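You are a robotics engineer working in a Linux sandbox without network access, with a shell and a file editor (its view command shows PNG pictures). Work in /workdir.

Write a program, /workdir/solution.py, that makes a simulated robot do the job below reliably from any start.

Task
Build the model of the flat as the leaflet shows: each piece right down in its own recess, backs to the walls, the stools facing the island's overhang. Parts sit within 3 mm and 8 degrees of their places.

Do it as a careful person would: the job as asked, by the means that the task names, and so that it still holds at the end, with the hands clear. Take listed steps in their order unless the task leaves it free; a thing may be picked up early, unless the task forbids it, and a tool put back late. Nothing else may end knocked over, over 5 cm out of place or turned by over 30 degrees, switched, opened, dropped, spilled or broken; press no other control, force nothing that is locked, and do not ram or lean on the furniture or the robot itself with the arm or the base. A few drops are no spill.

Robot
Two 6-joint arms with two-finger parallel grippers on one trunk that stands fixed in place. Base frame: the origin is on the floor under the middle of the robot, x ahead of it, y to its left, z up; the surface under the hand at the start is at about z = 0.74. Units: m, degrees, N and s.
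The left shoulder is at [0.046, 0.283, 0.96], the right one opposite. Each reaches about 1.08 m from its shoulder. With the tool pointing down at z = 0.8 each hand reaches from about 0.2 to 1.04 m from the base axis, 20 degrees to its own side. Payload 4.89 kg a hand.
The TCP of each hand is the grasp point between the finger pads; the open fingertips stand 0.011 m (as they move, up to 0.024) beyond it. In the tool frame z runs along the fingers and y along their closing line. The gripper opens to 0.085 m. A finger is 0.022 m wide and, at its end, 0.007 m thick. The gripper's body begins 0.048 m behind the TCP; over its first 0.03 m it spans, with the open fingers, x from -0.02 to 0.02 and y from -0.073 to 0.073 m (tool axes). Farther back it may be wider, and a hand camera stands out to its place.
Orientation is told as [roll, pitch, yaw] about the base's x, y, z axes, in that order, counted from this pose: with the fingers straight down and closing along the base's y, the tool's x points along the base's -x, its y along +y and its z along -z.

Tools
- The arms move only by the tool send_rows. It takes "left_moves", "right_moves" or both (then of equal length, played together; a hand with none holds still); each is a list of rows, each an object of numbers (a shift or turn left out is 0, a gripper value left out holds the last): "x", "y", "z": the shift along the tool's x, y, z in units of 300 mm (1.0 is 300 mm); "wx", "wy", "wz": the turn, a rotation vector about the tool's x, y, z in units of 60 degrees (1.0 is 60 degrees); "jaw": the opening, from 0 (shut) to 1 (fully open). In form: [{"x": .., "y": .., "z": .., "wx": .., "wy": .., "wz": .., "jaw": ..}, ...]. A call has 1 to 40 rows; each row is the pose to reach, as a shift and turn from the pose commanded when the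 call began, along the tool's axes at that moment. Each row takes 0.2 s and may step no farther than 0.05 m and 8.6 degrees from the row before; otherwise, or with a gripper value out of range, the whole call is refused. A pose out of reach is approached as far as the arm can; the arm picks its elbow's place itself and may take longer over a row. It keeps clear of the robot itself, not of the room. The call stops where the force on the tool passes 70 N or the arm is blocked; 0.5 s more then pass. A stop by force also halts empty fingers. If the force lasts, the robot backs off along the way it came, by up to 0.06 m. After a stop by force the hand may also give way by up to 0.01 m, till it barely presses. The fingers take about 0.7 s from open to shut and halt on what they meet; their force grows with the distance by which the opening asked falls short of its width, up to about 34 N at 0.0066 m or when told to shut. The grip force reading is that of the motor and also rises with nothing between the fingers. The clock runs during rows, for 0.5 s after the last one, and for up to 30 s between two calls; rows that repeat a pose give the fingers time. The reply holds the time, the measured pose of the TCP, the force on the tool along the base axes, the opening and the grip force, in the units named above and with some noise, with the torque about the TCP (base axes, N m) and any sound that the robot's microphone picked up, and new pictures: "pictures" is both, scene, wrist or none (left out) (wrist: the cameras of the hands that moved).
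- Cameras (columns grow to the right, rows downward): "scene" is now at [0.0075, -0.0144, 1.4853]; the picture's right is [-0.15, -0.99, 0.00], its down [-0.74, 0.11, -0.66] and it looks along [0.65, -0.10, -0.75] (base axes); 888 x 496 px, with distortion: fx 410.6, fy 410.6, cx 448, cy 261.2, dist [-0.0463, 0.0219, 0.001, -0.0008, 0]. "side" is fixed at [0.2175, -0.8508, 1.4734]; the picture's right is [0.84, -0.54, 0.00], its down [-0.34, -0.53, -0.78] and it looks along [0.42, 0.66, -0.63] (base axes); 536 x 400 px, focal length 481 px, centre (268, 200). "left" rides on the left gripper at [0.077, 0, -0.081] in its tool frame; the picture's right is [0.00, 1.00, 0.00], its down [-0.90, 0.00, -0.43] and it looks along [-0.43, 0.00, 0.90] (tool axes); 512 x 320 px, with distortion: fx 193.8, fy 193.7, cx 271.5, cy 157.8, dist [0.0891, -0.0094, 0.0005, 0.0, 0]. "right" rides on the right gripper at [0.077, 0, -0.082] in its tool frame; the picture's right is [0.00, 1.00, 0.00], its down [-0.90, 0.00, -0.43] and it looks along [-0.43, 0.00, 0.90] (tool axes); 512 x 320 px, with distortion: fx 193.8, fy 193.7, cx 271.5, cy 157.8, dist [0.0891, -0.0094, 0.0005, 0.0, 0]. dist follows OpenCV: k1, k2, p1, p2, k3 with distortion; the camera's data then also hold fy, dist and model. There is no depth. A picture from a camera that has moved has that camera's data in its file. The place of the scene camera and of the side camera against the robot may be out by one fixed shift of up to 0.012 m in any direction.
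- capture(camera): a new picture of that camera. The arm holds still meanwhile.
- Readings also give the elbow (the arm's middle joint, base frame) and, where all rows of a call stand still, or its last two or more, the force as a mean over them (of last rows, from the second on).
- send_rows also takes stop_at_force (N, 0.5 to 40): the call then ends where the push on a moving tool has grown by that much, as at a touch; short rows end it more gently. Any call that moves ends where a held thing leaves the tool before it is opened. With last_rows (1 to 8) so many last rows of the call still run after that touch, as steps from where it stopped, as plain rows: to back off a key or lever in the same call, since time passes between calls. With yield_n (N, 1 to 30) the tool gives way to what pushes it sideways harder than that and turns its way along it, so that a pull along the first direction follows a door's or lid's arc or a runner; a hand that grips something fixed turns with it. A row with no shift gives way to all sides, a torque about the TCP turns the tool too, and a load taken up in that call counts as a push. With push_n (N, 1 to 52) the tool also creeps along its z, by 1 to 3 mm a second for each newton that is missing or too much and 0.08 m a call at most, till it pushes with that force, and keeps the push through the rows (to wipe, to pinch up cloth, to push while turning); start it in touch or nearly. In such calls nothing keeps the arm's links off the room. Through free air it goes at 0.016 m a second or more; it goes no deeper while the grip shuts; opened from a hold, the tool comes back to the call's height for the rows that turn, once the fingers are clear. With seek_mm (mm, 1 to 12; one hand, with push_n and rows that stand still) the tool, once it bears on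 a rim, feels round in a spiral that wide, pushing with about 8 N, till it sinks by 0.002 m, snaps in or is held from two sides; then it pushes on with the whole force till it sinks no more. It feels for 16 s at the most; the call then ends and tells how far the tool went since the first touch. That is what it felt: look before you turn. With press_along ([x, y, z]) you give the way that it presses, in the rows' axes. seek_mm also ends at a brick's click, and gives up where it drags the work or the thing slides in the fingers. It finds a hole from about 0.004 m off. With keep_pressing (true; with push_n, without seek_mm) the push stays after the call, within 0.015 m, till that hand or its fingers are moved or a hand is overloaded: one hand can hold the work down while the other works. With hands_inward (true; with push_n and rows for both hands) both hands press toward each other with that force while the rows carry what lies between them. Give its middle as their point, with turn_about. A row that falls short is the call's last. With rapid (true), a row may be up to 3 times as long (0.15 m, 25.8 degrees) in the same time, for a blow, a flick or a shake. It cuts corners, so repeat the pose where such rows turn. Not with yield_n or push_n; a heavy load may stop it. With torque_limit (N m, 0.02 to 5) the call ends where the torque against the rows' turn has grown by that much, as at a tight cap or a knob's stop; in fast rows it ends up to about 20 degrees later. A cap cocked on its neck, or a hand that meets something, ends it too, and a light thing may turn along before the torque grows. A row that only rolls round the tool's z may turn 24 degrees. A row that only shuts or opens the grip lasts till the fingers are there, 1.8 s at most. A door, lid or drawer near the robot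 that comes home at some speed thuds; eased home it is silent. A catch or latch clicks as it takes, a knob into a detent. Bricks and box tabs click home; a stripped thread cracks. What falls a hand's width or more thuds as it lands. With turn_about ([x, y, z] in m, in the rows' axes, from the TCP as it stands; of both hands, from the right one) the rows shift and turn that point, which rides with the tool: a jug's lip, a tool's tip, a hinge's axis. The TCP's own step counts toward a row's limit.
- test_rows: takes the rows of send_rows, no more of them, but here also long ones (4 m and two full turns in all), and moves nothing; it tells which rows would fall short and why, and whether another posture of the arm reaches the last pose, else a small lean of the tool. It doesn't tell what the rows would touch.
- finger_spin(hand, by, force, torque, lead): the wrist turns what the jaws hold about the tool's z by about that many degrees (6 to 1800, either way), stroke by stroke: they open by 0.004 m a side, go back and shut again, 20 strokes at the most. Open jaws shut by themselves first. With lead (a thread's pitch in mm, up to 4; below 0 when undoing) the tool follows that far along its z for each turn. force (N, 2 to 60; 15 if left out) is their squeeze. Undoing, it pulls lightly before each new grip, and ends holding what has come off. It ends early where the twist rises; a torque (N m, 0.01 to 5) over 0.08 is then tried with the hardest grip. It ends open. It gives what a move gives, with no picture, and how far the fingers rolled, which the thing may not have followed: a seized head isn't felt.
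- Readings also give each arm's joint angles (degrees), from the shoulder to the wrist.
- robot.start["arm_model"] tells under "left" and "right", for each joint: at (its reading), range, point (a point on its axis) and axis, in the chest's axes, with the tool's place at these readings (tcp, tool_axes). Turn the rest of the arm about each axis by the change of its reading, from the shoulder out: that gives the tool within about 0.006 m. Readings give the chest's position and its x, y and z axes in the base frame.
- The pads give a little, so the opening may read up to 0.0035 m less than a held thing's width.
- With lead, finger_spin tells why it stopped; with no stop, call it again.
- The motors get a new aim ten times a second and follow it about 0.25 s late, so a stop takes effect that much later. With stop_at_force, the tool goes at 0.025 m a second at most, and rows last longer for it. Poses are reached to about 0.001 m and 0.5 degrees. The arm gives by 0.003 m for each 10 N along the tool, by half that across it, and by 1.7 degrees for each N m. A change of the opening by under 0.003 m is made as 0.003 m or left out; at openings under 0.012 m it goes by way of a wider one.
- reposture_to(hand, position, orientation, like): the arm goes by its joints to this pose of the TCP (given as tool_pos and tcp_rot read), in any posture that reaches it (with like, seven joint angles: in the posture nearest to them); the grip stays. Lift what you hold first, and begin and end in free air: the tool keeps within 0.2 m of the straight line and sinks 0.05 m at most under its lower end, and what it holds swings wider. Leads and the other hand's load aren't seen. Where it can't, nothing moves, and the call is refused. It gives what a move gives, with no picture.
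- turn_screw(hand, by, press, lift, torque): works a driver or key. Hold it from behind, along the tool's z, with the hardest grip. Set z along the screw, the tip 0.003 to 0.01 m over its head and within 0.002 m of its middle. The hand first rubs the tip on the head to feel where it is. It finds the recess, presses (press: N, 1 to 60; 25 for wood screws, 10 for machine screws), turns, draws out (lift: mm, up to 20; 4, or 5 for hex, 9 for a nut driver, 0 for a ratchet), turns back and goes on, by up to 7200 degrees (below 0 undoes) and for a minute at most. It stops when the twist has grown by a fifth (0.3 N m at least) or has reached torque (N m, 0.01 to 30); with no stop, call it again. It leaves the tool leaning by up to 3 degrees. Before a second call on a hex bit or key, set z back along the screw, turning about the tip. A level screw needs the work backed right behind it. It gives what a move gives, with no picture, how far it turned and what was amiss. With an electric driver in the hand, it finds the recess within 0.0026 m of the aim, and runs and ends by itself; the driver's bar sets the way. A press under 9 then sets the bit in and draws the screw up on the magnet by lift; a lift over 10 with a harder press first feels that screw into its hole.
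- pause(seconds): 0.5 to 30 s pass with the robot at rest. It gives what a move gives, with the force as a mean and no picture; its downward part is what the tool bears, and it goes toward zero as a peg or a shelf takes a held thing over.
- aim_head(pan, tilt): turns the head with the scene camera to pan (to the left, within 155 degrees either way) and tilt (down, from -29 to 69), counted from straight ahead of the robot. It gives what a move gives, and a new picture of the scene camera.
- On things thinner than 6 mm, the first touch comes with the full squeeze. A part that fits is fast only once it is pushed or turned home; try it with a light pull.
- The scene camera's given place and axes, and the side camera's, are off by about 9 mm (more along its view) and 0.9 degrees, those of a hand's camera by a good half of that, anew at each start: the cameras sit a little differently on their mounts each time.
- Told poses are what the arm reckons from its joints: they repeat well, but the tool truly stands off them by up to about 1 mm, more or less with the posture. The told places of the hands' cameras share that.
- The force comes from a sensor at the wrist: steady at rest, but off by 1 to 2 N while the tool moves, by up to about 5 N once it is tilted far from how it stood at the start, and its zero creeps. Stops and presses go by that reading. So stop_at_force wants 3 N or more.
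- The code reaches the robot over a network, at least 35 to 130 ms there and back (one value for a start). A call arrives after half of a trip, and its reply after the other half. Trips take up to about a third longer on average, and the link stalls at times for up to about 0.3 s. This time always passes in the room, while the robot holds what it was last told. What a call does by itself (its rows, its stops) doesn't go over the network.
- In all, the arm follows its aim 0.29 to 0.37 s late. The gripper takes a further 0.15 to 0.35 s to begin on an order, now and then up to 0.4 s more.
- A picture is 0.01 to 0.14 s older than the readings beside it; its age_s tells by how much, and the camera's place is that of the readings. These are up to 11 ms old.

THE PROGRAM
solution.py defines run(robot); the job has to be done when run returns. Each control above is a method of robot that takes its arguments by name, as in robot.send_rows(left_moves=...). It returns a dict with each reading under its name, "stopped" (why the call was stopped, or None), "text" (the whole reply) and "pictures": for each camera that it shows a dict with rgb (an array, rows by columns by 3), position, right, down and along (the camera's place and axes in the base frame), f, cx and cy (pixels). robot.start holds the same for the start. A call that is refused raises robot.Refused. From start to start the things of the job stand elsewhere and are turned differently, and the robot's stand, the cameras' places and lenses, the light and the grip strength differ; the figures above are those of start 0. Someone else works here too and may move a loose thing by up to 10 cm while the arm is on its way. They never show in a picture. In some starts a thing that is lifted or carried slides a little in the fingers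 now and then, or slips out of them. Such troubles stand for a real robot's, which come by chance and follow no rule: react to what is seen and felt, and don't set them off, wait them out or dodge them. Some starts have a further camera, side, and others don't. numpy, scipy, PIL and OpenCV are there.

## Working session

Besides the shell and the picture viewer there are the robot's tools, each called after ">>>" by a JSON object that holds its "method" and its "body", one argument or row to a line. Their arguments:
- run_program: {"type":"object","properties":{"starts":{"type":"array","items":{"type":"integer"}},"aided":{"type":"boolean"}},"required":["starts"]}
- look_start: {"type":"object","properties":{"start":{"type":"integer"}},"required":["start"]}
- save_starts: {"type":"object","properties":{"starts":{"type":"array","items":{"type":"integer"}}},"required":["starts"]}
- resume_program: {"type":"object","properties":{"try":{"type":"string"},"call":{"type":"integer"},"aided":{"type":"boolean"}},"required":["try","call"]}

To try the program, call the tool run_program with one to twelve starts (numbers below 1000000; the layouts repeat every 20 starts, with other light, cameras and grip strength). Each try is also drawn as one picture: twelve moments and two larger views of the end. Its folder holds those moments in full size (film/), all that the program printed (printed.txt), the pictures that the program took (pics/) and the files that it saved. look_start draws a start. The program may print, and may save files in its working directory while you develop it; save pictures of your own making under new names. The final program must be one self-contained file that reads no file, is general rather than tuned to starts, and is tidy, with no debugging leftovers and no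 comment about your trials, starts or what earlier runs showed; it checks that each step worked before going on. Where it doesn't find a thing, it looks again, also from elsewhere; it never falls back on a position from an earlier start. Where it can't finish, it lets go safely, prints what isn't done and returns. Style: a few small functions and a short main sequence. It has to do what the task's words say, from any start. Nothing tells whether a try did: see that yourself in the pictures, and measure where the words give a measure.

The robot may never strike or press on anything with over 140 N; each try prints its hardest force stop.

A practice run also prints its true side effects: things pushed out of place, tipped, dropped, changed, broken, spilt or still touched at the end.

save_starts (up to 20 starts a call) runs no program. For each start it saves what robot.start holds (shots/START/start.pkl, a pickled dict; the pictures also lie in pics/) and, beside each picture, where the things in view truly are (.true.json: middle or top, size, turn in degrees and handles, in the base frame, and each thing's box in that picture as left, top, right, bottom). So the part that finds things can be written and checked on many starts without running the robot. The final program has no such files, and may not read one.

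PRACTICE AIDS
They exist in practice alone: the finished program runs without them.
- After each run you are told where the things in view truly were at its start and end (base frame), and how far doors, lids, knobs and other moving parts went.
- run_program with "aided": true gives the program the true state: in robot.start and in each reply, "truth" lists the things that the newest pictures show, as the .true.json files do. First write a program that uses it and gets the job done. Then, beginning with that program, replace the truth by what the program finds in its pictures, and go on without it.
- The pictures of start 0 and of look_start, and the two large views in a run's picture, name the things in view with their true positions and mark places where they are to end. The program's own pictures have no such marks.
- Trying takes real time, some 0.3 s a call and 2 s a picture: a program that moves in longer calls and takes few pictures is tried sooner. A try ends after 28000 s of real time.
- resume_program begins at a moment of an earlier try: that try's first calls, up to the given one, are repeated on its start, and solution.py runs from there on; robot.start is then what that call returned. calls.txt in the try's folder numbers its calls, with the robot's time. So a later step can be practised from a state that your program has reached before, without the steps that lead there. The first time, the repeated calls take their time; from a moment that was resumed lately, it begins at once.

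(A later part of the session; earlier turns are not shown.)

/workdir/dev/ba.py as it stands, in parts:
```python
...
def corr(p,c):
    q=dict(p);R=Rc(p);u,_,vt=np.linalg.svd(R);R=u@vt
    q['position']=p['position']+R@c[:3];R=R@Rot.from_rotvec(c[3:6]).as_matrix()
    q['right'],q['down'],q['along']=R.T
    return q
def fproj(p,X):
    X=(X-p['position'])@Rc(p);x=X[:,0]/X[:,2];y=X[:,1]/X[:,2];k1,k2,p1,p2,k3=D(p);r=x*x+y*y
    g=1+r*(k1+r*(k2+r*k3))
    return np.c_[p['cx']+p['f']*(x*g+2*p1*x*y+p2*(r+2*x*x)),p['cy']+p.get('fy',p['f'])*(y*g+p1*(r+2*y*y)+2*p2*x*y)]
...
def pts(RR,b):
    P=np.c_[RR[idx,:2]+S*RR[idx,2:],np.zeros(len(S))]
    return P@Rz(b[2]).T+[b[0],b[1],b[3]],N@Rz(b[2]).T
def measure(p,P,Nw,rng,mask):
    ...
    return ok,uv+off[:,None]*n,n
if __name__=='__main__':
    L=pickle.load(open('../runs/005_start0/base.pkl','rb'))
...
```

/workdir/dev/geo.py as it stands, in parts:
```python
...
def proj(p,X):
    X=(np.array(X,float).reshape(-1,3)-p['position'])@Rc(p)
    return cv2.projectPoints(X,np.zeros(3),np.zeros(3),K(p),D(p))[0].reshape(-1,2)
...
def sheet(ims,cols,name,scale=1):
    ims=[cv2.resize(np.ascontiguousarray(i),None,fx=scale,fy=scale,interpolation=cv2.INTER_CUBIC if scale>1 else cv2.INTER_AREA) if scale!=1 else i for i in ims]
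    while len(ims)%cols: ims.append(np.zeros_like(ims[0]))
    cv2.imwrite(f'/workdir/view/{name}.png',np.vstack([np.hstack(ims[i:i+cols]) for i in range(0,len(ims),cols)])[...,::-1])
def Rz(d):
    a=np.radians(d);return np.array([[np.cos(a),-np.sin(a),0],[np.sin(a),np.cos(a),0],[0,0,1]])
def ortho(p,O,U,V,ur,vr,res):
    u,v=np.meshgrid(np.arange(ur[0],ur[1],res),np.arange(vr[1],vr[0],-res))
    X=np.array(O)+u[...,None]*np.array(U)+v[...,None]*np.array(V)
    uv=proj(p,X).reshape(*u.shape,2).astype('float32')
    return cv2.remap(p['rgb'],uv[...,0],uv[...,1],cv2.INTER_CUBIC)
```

```bash
cd /workdir; python3 -c "
import pickle,numpy as np
np.set_printoptions(suppress=True,linewidth=200)
o=pickle.load(open('runs/008_start3/lat.pkl','rb'));prev=None
for t,c,m,j,f in o:
    if prev is None or np.abs(m-prev)[:3].max()>0.00015 or np.abs(m-prev)[3:].max()>0.15:
        print(t,((c[:3]-[.6,-.2,.9])*1000).round(1),c[3:],'->',((m[:3]-[.6,-.2,.9])*1000).round(1),m[3:],j)
    prev=m
"
```

```text
lin0 [0. 0. 0.] [0. 0. 0.] -> [0.1 0.  0.2] [0.  0.  0.1] [8.9, 19.5, 0.0, 104.3, 123.8, 90.0, 8.8]
lin0 [0.6 0.  0. ] [0. 0. 0.] -> [ 1.  -0.4  0. ] [0.  0.  0.1] [8.8, 19.6, 0.0, 104.2, 123.9, 90.0, 8.7]
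lin0 [1.6 0.  0. ] [0. 0. 0.] -> [ 2.  -0.8  0.3] [0.  0.  0.1] [8.8, 19.7, 0.0, 104.1, 123.8, 90.0, 8.7]
lin0 [2. 0. 0.] [0. 0. 0.] -> [ 2.3  0.2 -0.1] [0.  0.  0.1] [8.9, 19.8, 0.0, 104.0, 123.8, 90.0, 8.8]
lin0 [2.6 0.  0. ] [0. 0. 0.] -> [ 2.9 -0.2  0. ] [0.  0.  0.1] [8.8, 19.8, 0.0, 103.9, 123.8, 90.0, 8.7]
lin0 [3.4 0.  0. ] [0. 0. 0.] -> [ 4.  -0.4  0. ] [0.  0.  0.1] [8.8, 19.9, 0.0, 103.8, 123.7, 90.0, 8.7]
lin0 [4.4 0.  0. ] [0. 0. 0.] -> [4.7 0.  0.2] [0.  0.  0.1] [8.8, 20.0, 0.0, 103.6, 123.7, 90.0, 8.7]
lin0 [5.4 0.  0. ] [0. 0. 0.] -> [ 5.9 -0.5  0.1] [0.  0.  0.1] [8.7, 20.1, 0.0, 103.5, 123.6, 90.0, 8.7]
lin0 [6.4 0.  0. ] [0. 0. 0.] -> [7.1 0.2 0.1] [0.  0.  0.1] [8.8, 20.3, 0.0, 103.2, 123.6, 90.0, 8.7]
lin0 [7.6 0.  0. ] [0. 0. 0.] -> [ 8.1 -0.1  0.1] [0.  0.  0.1] [8.7, 20.4, 0.0, 103.1, 123.5, 90.0, 8.6]
back0 [7.2 0.  0. ] [0. 0. 0.] -> [ 7.5 -0.1  0.1] [0.  0.  0.1] [8.8, 20.3, 0.0, 103.2, 123.6, 90.0, 8.7]
back0 [6.4 0.  0. ] [0. 0. 0.] -> [6.4 0.3 0.2] [0.  0.  0.1] [8.8, 20.2, 0.0, 103.3, 123.6, 90.0, 8.7]
back0 [5.6 0.  0. ] [0. 0. 0.] -> [ 6.  -0.5  0.1] [0.  0.  0.1] [8.7, 20.1, 0.0, 103.5, 123.6, 90.0, 8.6]
back0 [5.2 0.  0. ] [0. 0. 0.] -> [ 5.  -0.3  0.3] [0.  0.  0.1] [8.8, 20.1, 0.0, 103.6, 123.7, 90.0, 8.7]
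back0 [4.2 0.  0. ] [0. 0. 0.] -> [4.1 0.3 0.1] [0.  0.  0.1] [8.8, 20.0, 0.0, 103.7, 123.7, 90.0, 8.7]
lin1 [0. 0. 0.] [0. 0. 0.] -> [0.8 0.2 0.2] [0.  0.  0.1] [8.9, 19.6, 0.0, 104.2, 123.9, 90.0, 8.8]
lin1 [0.  0.6 0. ] [0. 0. 0.] -> [0.  0.8 0.1] [0.  0.  0.1] [8.9, 19.5, 0.0, 104.4, 123.9, 90.0, 8.9]
lin1 [0.  1.4 0. ] [0. 0. 0.] -> [0.2 1.7 0. ] [0.  0.  0.1] [9.0, 19.6, 0.0, 104.2, 123.9, 90.0, 8.9]
lin1 [0.  2.4 0. ] [0. 0. 0.] -> [ 0.4  2.5 -0.1] [0.  0.  0.1] [9.1, 19.7, 0.0, 104.1, 123.9, 90.0, 9.0]
lin1 [0.  3.4 0. ] [0. 0. 0.] -> [0.1 3.7 0.1] [0.  0.  0.1] [9.2, 19.7, 0.0, 104.1, 123.9, 90.0, 9.1]
lin1 [0.  4.4 0. ] [0. 0. 0.] -> [ 0.3  4.6 -0.2] [0.  0.  0.1] [9.3, 19.8, 0.0, 104.0, 123.8, 90.0, 9.2]
lin1 [0.  5.4 0. ] [0. 0. 0.] -> [ 1.   5.6 -0.2] [0.  0.  0.1] [9.4, 19.8, 0.0, 103.9, 123.8, 90.0, 9.3]
lin1 [0.  5.8 0. ] [0. 0. 0.] -> [-0.2  5.9  0. ] [0.  0.  0.1] [9.5, 19.8, 0.0, 104.0, 123.8, 90.0, 9.4]
lin1 [0.  6.4 0. ] [0. 0. 0.] -> [ 0.2  6.8 -0.2] [0.  0.  0.1] [9.5, 19.8, 0.0, 103.9, 123.8, 90.0, 9.5]
lin1 [0.  7.6 0. ] [0. 0. 0.] -> [ 0.6  7.7 -0.1] [0.  0.  0.1] [9.6, 19.9, 0.0, 103.8, 123.8, 90.0, 9.5]
back1 [0.  7.2 0. ] [0. 0. 0.] -> [0.  6.6 0.1] [0.  0.  0.1] [9.5, 19.8, 0.0, 103.9, 123.8, 90.0, 9.5]
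back1 [0. 6. 0.] [0. 0. 0.] -> [-0.2  5.8  0. ] [0.  0.  0.1] [9.5, 19.8, 0.0, 104.0, 123.8, 90.0, 9.4]
back1 [0.  5.2 0. ] [0. 0. 0.] -> [ 0.3  4.9 -0.1] [0.  0.  0.1] [9.4, 19.8, 0.0, 104.0, 123.8, 90.0, 9.3]
back1 [0.  4.2 0. ] [0. 0. 0.] -> [-0.2  3.9 -0.1] [0.  0.  0.1] [9.3, 19.7, 0.0, 104.2, 123.9, 90.0, 9.2]
lin2 [0. 0. 0.] [0. 0. 0.] -> [ 0.2 -0.4 -0.1] [0.  0.  0.1] [8.8, 19.5, 0.0, 104.4, 124.0, 90.0, 8.7]
lin2 [0.  0.  0.4] [0. 0. 0.] -> [ 0.  -0.3  0.8] [0.  0.  0.1] [8.8, 19.4, 0.0, 104.3, 123.8, 90.0, 8.8]
lin2 [0.  0.  1.4] [0. 0. 0.] -> [ 0.2 -0.1  2. ] [0.  0.  0.1] [8.9, 19.4, 0.0, 104.3, 123.7, 90.0, 8.8]
lin2 [0.  0.  2.4] [0. 0. 0.] -> [ 0.2 -0.3  2.9] [0.  0.  0.1] [8.8, 19.3, 0.0, 104.2, 123.5, 90.0, 8.8]
lin2 [0.  0.  3.4] [0. 0. 0.] -> [-0.1 -0.2  4. ] [0.  0.  0.1] [8.9, 19.2, 0.0, 104.1, 123.4, 90.0, 8.8]
lin2 [0.  0.  4.4] [0. 0. 0.] -> [ 0.2 -0.1  4.9] [0.  0.  0.1] [8.8, 19.1, 0.0, 104.1, 123.2, 90.0, 8.8]
lin2 [0.  0.  5.4] [0. 0. 0.] -> [ 0.1 -0.2  6.1] [0.  0.  0.1] [8.8, 19.0, 0.0, 104.0, 123.1, 90.0, 8.8]
lin2 [0.  0.  6.4] [0. 0. 0.] -> [ 0.  -0.1  7. ] [0.  0.  0.1] [8.8, 19.0, 0.0, 103.9, 122.9, 90.0, 8.8]
lin2 [0.  0.  7.4] [0. 0. 0.] -> [0.1 0.  8.1] [0.  0.  0.1] [8.9, 18.9, 0.0, 103.9, 122.8, 90.0, 8.8]
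back2 [0. 0. 7.] [0. 0. 0.] -> [ 0.1 -0.2  6.8] [0.  0.  0.1] [8.9, 19.0, 0.0, 103.9, 123.0, 90.0, 8.8]
back2 [0. 0. 6.] [0. 0. 0.] -> [ 0.  -0.2  5.9] [0.  0.  0.1] [8.9, 19.1, 0.0, 104.0, 123.1, 90.0, 8.8]
back2 [0. 0. 5.] [0. 0. 0.] -> [ 0.2 -0.3  4.9] [0.  0.  0.1] [8.9, 19.1, 0.0, 104.1, 123.2, 90.0, 8.8]
back2 [0. 0. 4.] [0. 0. 0.] -> [ 0.  -0.1  4. ] [0.  0.  0.1] [8.9, 19.2, 0.0, 104.1, 123.4, 90.0, 8.8]
yaw [0. 0. 0.] [ 0.  0. 40.] -> [-0.2 -0.1 -0.2] [ 0.1  0.  40.1] [8.8, 19.5, 0.0, 104.4, 123.9, 89.9, -31.2]
yaw [0. 0. 0.] [ 0.   0.  40.4] -> [-0.1 -0.1 -0.1] [ 0.   0.  40.5] [8.8, 19.5, 0.0, 104.4, 123.9, 89.9, -31.7]
yaw [0. 0. 0.] [ 0.   0.  40.9] -> [-0.1 -0.1 -0.1] [ 0.1  0.  41. ] [8.8, 19.5, 0.0, 104.4, 123.9, 89.9, -32.2]
yaw [0. 0. 0.] [ 0.   0.  41.4] -> [-0.2 -0.1 -0.1] [ 0.1  0.  41.5] [8.8, 19.5, 0.0, 104.4, 123.9, 89.9, -32.7]
yaw [0. 0. 0.] [ 0.   0.  41.9] -> [-0.2 -0.1 -0.1] [ 0.1  0.  42. ] [8.8, 19.5, 0.0, 104.4, 123.9, 89.9, -33.2]
pitch [0. 0. 0.] [ 0.   0.4 42. ] -> [-0.1  0.1 -0.1] [-0.2  0.4 42. ] [9.0, 19.7, 0.0, 104.1, 123.5, 90.4, -33.0]
pitch [0. 0. 0.] [ 0.   0.9 42. ] -> [-0.2  0.  -0.2] [ 0.   0.9 42. ] [9.1, 19.9, 0.0, 103.6, 122.7, 90.5, -32.9]
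pitch [0. 0. 0.] [ 0.   1.4 42. ] -> [-0.1  0.2 -0.1] [-0.2  1.4 42. ] [9.3, 20.0, 0.0, 103.4, 122.3, 91.0, -32.7]
pitch [0. 0. 0.] [ 0.   1.7 42. ] -> [0.1 0.1 0. ] [ 0.2  1.6 42. ] [9.2, 20.2, 0.0, 103.0, 121.7, 90.7, -32.8]
pitch [0. 0. 0.] [ 0.   1.9 42. ] -> [ 0.   0.3 -0.1] [ 0.  2. 42.] [9.4, 20.3, 0.0, 102.7, 121.3, 91.1, -32.6]
y42 [0. 0. 0.] [ 0.  0. 42.] -> [-0.2 -0.2  0.3] [ 0.   0.1 42. ] [8.9, 19.5, 0.0, 104.3, 123.8, 90.0, -33.2]
y42 [0.  0.6 0. ] [ 0.  0. 42.] -> [0.2 0.8 0.3] [ 0.   0.1 42. ] [9.0, 19.6, 0.0, 104.2, 123.7, 90.1, -33.1]
y42 [0. 2. 0.] [ 0.  0. 42.] -> [0.5 1.6 0.4] [ 0.   0.1 42. ] [9.1, 19.7, 0.0, 104.1, 123.7, 90.1, -33.0]
y42 [0.  3.6 0. ] [ 0.  0. 42.] -> [0.8 2.7 0.4] [ 0.   0.1 42. ] [9.2, 19.7, 0.0, 104.0, 123.7, 90.1, -32.9]
y90 [0. 0. 0.] [ 0.  0. 90.] -> [ 0.6 -1.1  0.3] [ 0.  0. 90.] [8.8, 19.5, 0.0, 104.3, 123.8, 90.0, -81.3]
y90 [0.  0.8 0. ] [ 0.  0. 90.] -> [0.4 0.  0.5] [ 0.  0. 90.] [8.9, 19.5, 0.0, 104.3, 123.8, 90.0, -81.1]
y90 [0.  1.8 0. ] [ 0.  0. 90.] -> [0.7 0.6 0.3] [ 0.  0. 90.] [9.0, 19.6, 0.0, 104.2, 123.8, 90.0, -81.0]
y90 [0.  2.8 0. ] [ 0.  0. 90.] -> [0.2 1.8 0.5] [ 0.  0. 90.] [9.1, 19.6, 0.0, 104.2, 123.8, 90.0, -80.9]
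y90 [0.  3.6 0. ] [ 0.  0. 90.] -> [0.5 2.5 0.4] [ 0.  0. 90.] [9.2, 19.7, 0.0, 104.1, 123.8, 90.0, -80.8]
```

```bash
cd /workdir/dev; cat > cal.py <<'EOF'
from ba import *
import ba
G=dict(outer=(0,0,440.1,204.1),panelled=(-111,86,198,8),blue=(75,86,70,8),marble=(162,86,96,8),balcony=(-206,0,8,158),window=(206,0,8,158),cream=(-121,-86,178,8),brown=(130,-86,160,8),tv=(-60,70,70,16),sofa=(-96,-62,98,32),small=(-122,-16,22,22),large=(-72,-14,30,30),stool1=(62,62,18,18),stool2=(62,18,18,18),island=(98,41,36,74),hob=(187,15,24,126),fridge=(126,-66,146,24))
GR=np.array([G[n] for n in names],float);GR[1:,2:]+=0.7;GR/=1000
def calib(P,b0):
    for p in P: p['gray']=p['rgb'].astype(float).mean(2)
    mask=cv2.dilate((np.max([p['gray'] for p in P],0)<90).astype('uint8'),np.ones((9,9)))>0
    x=np.r_[np.zeros(6),b0,0.762]
    for it,rng in enumerate([8,6,4,3,2,1.5]):
        W,Nw=pts(GR,x[6:]);M=[measure(corr(p,x[:6]),W,Nw,rng,mask) for p in P]
        if it<2:
            big=np.isin(idx,[0,9,10,11,14]);M=[(ok&big,a,n) for ok,a,n in M]
        def res(x):
            W,_=pts(GR,np.r_[x[6:9],0.762])
            return np.concatenate([((fproj(corr(p,x[:6]),W[ok])-uv[ok])*n[ok]).sum(1) for p,(ok,uv,n) in zip(P,M)])
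        r=least_squares(res,x[:9],loss='soft_l1',f_scale=0.3,x_scale='jac',max_nfev=15);x[:9]=r.x
    print(len(r.fun),np.median(abs(r.fun)).round(3),(x[:3]*1000).round(2),np.degrees(x[3:6]).round(3),x[6:10].round(4))
    return x
if __name__=='__main__':
    L=pickle.load(open('../runs/007_start17/parts.pkl','rb'));out=[]
    for h in('right','left'):
        x=calib([d['pictures'][c] for t,c,d in L if t=='base' and c==h],[0.695,-0.09,-89])
        out+=[(t,corr(d['pictures'][c],x[:6])) for t,c,d in L if c==h]
    pickle.dump(out,open('cal7.pkl','wb'))
EOF
python3 cal.py
cat > elev.py <<'EOF'
from geo import *
import sys
V=pickle.load(open('cal7.pkl','rb'))
T={'model hob unit':(0.456,-0.478,91,126,24,43),'model fridge unit':(0.502,-0.231,137,146,24,64),'model island':(0.532,-0.174,-8,74,36,57),'model stool':(0.437,-0.061,81,18,18,44),'model tv unit':(0.524,0.322,-96,70,16,43),'model sofa':(0.532,0.18,126,98,32,36),'large model table':(0.496,0.033,11,30,30,25),'small model table':(0.447,0.299,-177,22,22,29)}
def face(name,k,depth=None,res=0.000125,tags=None):
    x,y,yaw,l,w,h=T[name];R=Rz(yaw+90*k);a,b=(l,w) if k%2==0 else (w,l)
    O=np.array([x,y,0.74])-R[:,1]*(b/2000 if depth is None else depth/1000)
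    best=max((p for t,p in V if t!='base'),key=lambda p:(lambda d,uv:(d@-R[:,1]/np.linalg.norm(d)**2 if 60<uv[0]<450 and 30<uv[1]<190 and d@p['along']<0 else -9))(p['position']-O,proj(p,O+[0,0,h/2000])[0]))
    o=ortho(best,O,R[:,0],[0,0,1],(-a/2000-0.006,a/2000+0.006),(-0.004,h/1000+0.008),res)
    s=0.001/res
    for z in range(0,h+5,5):
        v=int((h+8-z)*s);cv2.line(o,(0,v),(int(5*s),v),(255,0,0),1);cv2.putText(o,str(z),(0,v),0,0.4,(255,255,0))
    for u in range(-(a//2//5)*5,a//2+1,5):
        v=int((u+a/2+6)*s);cv2.line(o,(v,o.shape[0]),(v,o.shape[0]-int(4*s)),(255,0,0),1)
        if u%10==0: cv2.putText(o,str(u),(v,o.shape[0]-3),0,0.4,(255,255,0))
    return o
def pack(ims,name,W=1950):
    rows=[];cur=[]
    for i in ims:
        if sum(c.shape[1] for c in cur)+i.shape[1]>W: rows.append(cur);cur=[]
        cur.append(i)
    rows.append(cur);out=[]
    for r in rows:
        H=max(c.shape[0] for c in r);o=np.zeros((H,W,3),'uint8');x=0
        for c in r: o[:c.shape[0],x:x+c.shape[1]]=c;x+=c.shape[1]
        out.append(o)
    sheet([np.vstack(out)],1,name)
if __name__=='__main__':
    pack([face(n,k,res=0.00016) for n,k in [('model fridge unit',0),('model hob unit',0),('model fridge unit',2),('model sofa',0),('model sofa',1),('model island',2),('model island',1),('model tv unit',0),('model tv unit',1)]],'a')
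EOF
python3 elev.py
```

```text
3431 0.251 [-2.07  7.5   5.13] [-0.023  0.292 -0.059] [  0.6952  -0.0891 -88.9085   0.762 ]
3559 0.098 [10.2  -0.59  7.51] [-0.48  -1.403  6.587] [ 6.94800e-01 -9.09000e-02 -9.57404e+01  7.62000e-01]
```

View /workdir/view/a.png

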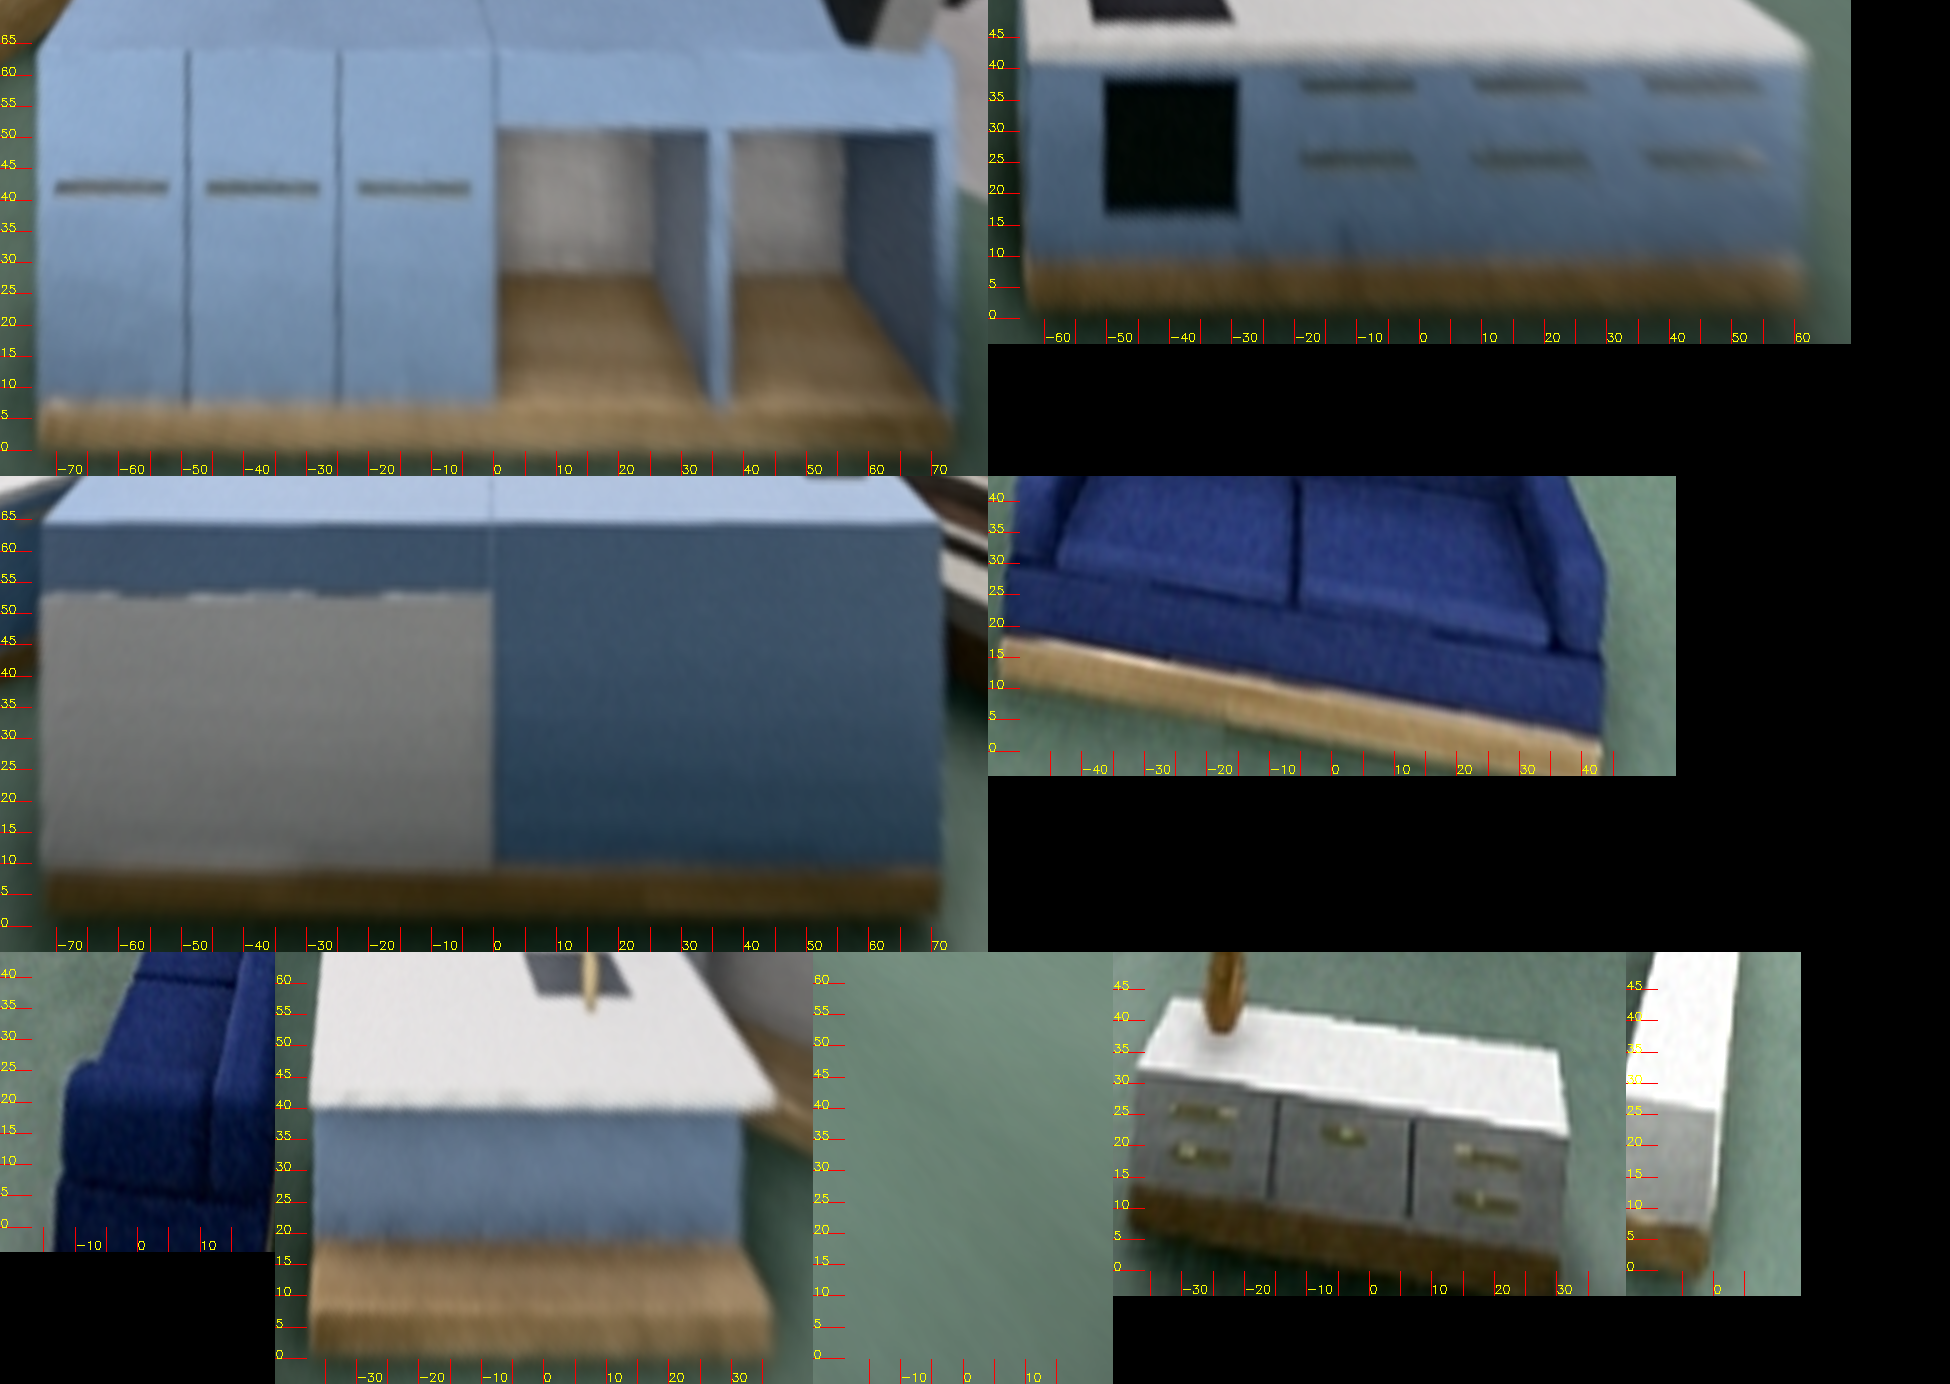

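```bash
cd /workdir/dev; sed -i 's/for p,(ok,uv,n) in zip(P,M)\])$/for p,(ok,uv,n) in zip(P,M)]+[[(x[8]-b0[2])*300]])/; s/\[0.695,-0.09,-89\]/[0.695,-0.09,-88.9]/' cal.py; python3 cal.py; python3 -c "
from elev import *
r=0.00009
pack([face(n,k,d,res=r) for n,k,d in [('model sofa',0,None),('model sofa',1,None),('model sofa',2,None),('model sofa',3,None),('model tv unit',0,None),('model tv unit',1,None),('model stool',0,None),('model stool',1,None),('model stool',2,None),('model stool',3,None),('large model table',0,None),('small model table',0,None)]],'a')
"
```

```text
3432 0.251 [-2.08  7.5   5.13] [-0.023  0.294 -0.068] [  0.6952  -0.0891 -88.9      0.762 ]
3559 0.096 [ 1.55 -1.19  7.3 ] [-0.433  0.487  0.008] [  0.6948  -0.0909 -88.9      0.762 ]
```

View /workdir/view/a.png

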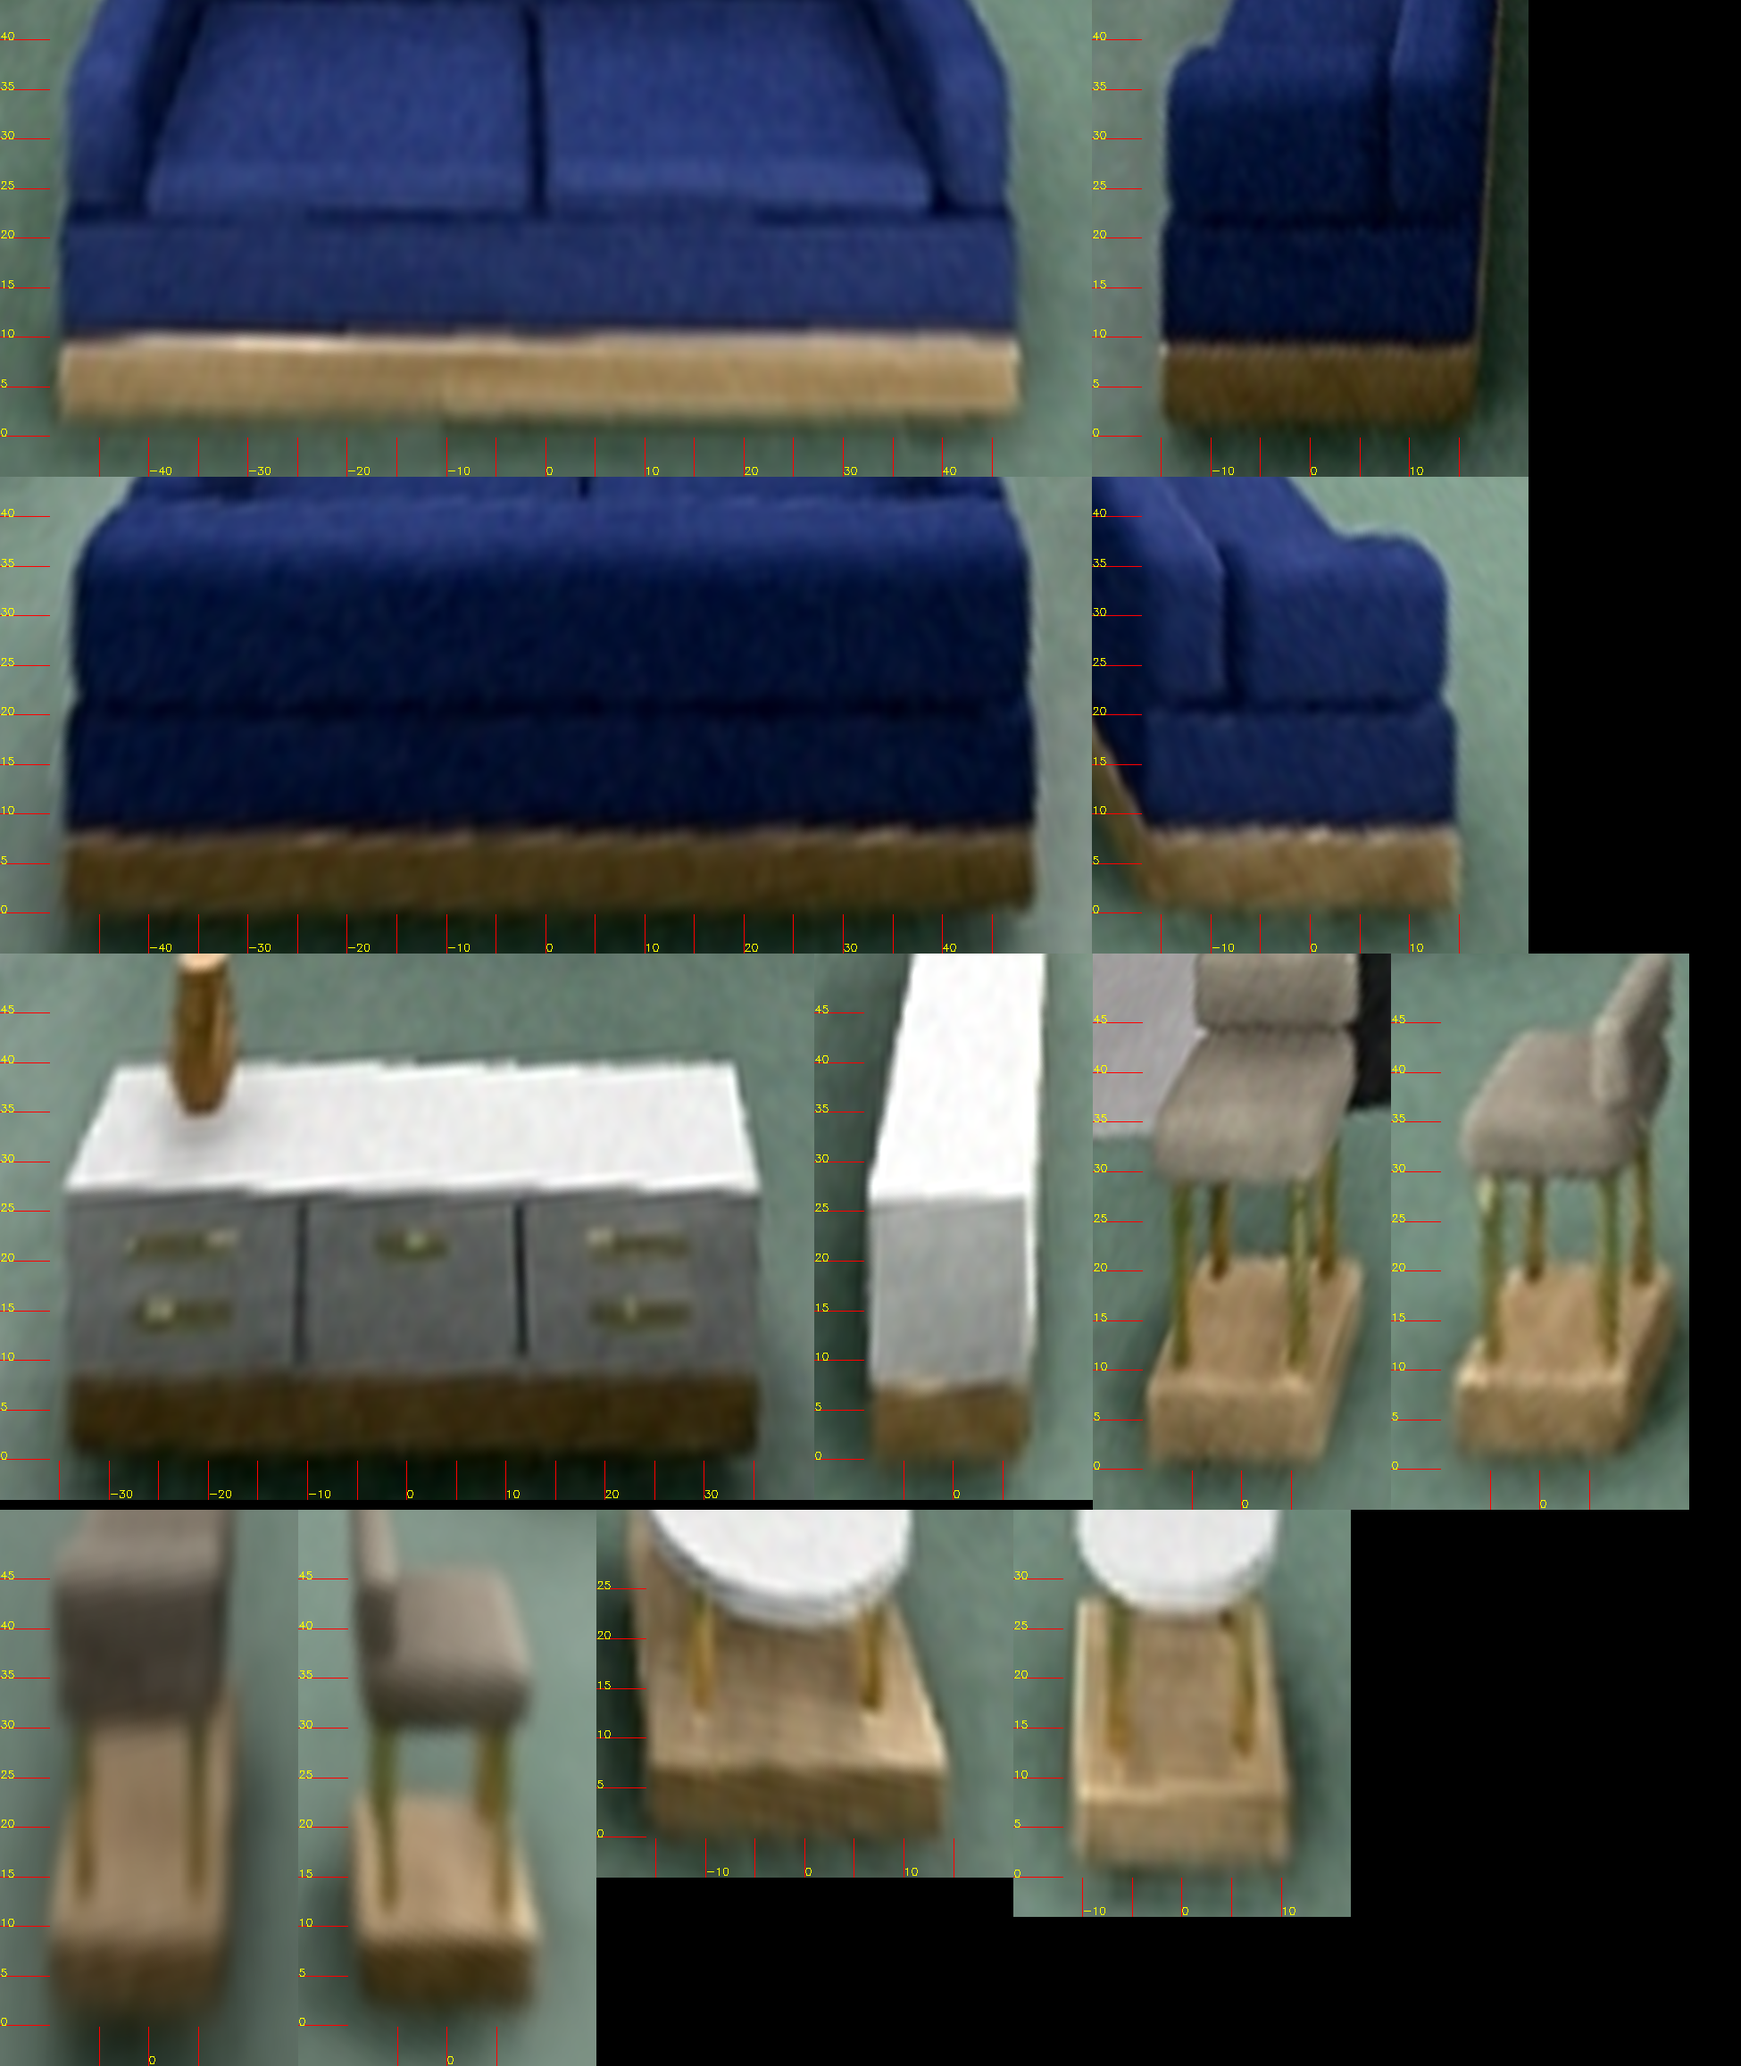

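```bash
cd /workdir/dev; python3 -c "
from elev import *
def plan(p,O,yaw,z,ur,vr,res,step=10):
    R=Rz(yaw);o=ortho(p,[O[0],O[1],z],R[:,0],R[:,1],np.array(ur)/1000,np.array(vr)/1000,res/1000)
    for u in range(int(np.ceil(ur[0]/step))*step,ur[1],step):
        x=int((u-ur[0])/res);cv2.line(o,(x,0),(x,10),(255,0,0));
        if u%(2*step)==0: cv2.putText(o,str(u),(x,22),0,0.4,(255,255,0))
    for v in range(int(np.ceil(vr[0]/step))*step,vr[1],step):
        y=int((vr[1]-v)/res);cv2.line(o,(0,y),(10,y),(255,0,0));
        if v%(2*step)==0: cv2.putText(o,str(v),(12,y),0,0.4,(255,255,0))
    return o
rk=[p for t,p in V if t=='rack'];isl=[p for t,p in V if t=='model island'];hob=[p for t,p in V if t=='model hob unit'];tv=[p for t,p in V if t=='model tv unit'];so=[p for t,p in V if t=='model sofa']
ims=[plan(rk[7],(0.601,-0.448),-68,0.762,(-130,130),(-110,110),0.4),plan(rk[15],(0.738,0.277),-103,0.762,(-140,140),(-130,130),0.42),plan(rk[9],(0.738,0.277),-103,0.762,(-140,140),(-130,130),0.42),
plan(isl[1],(0.532,-0.174),-8,0.783,(-45,45),(-25,25),0.14,5),plan(isl[3],(0.532,-0.174),-8,0.748,(-45,45),(-25,25),0.14,5),plan(hob[8],(0.456,-0.478),91,0.783,(-70,70),(-20,20),0.16,5),plan(tv[8],(0.524,0.322),-96,0.767,(-40,40),(-20,20),0.16,5),plan(so[8],(0.532,0.18),126,0.774,(-55,55),(-22,22),0.16,5)]
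for n,c in [('marble',(0.555,-0.467)),('window',(0.601,-0.448))]:
    R=Rz(-68);ims.append(ortho(rk[4],np.r_[c,0.752]-R[:,1]*0.004,R[:,0],[0,0,1],(-0.09,0.09),(0,0.09),0.0003))
R=Rz(-103);ims.append(ortho(rk[11],np.r_[0.762,0.272,0.752]-R[:,1]*0.004,R[:,0],[0,0,1],(-0.09,0.09),(0,0.09),0.0003))
pack(ims,'a',2000)
"
```

```text
(no output)
```

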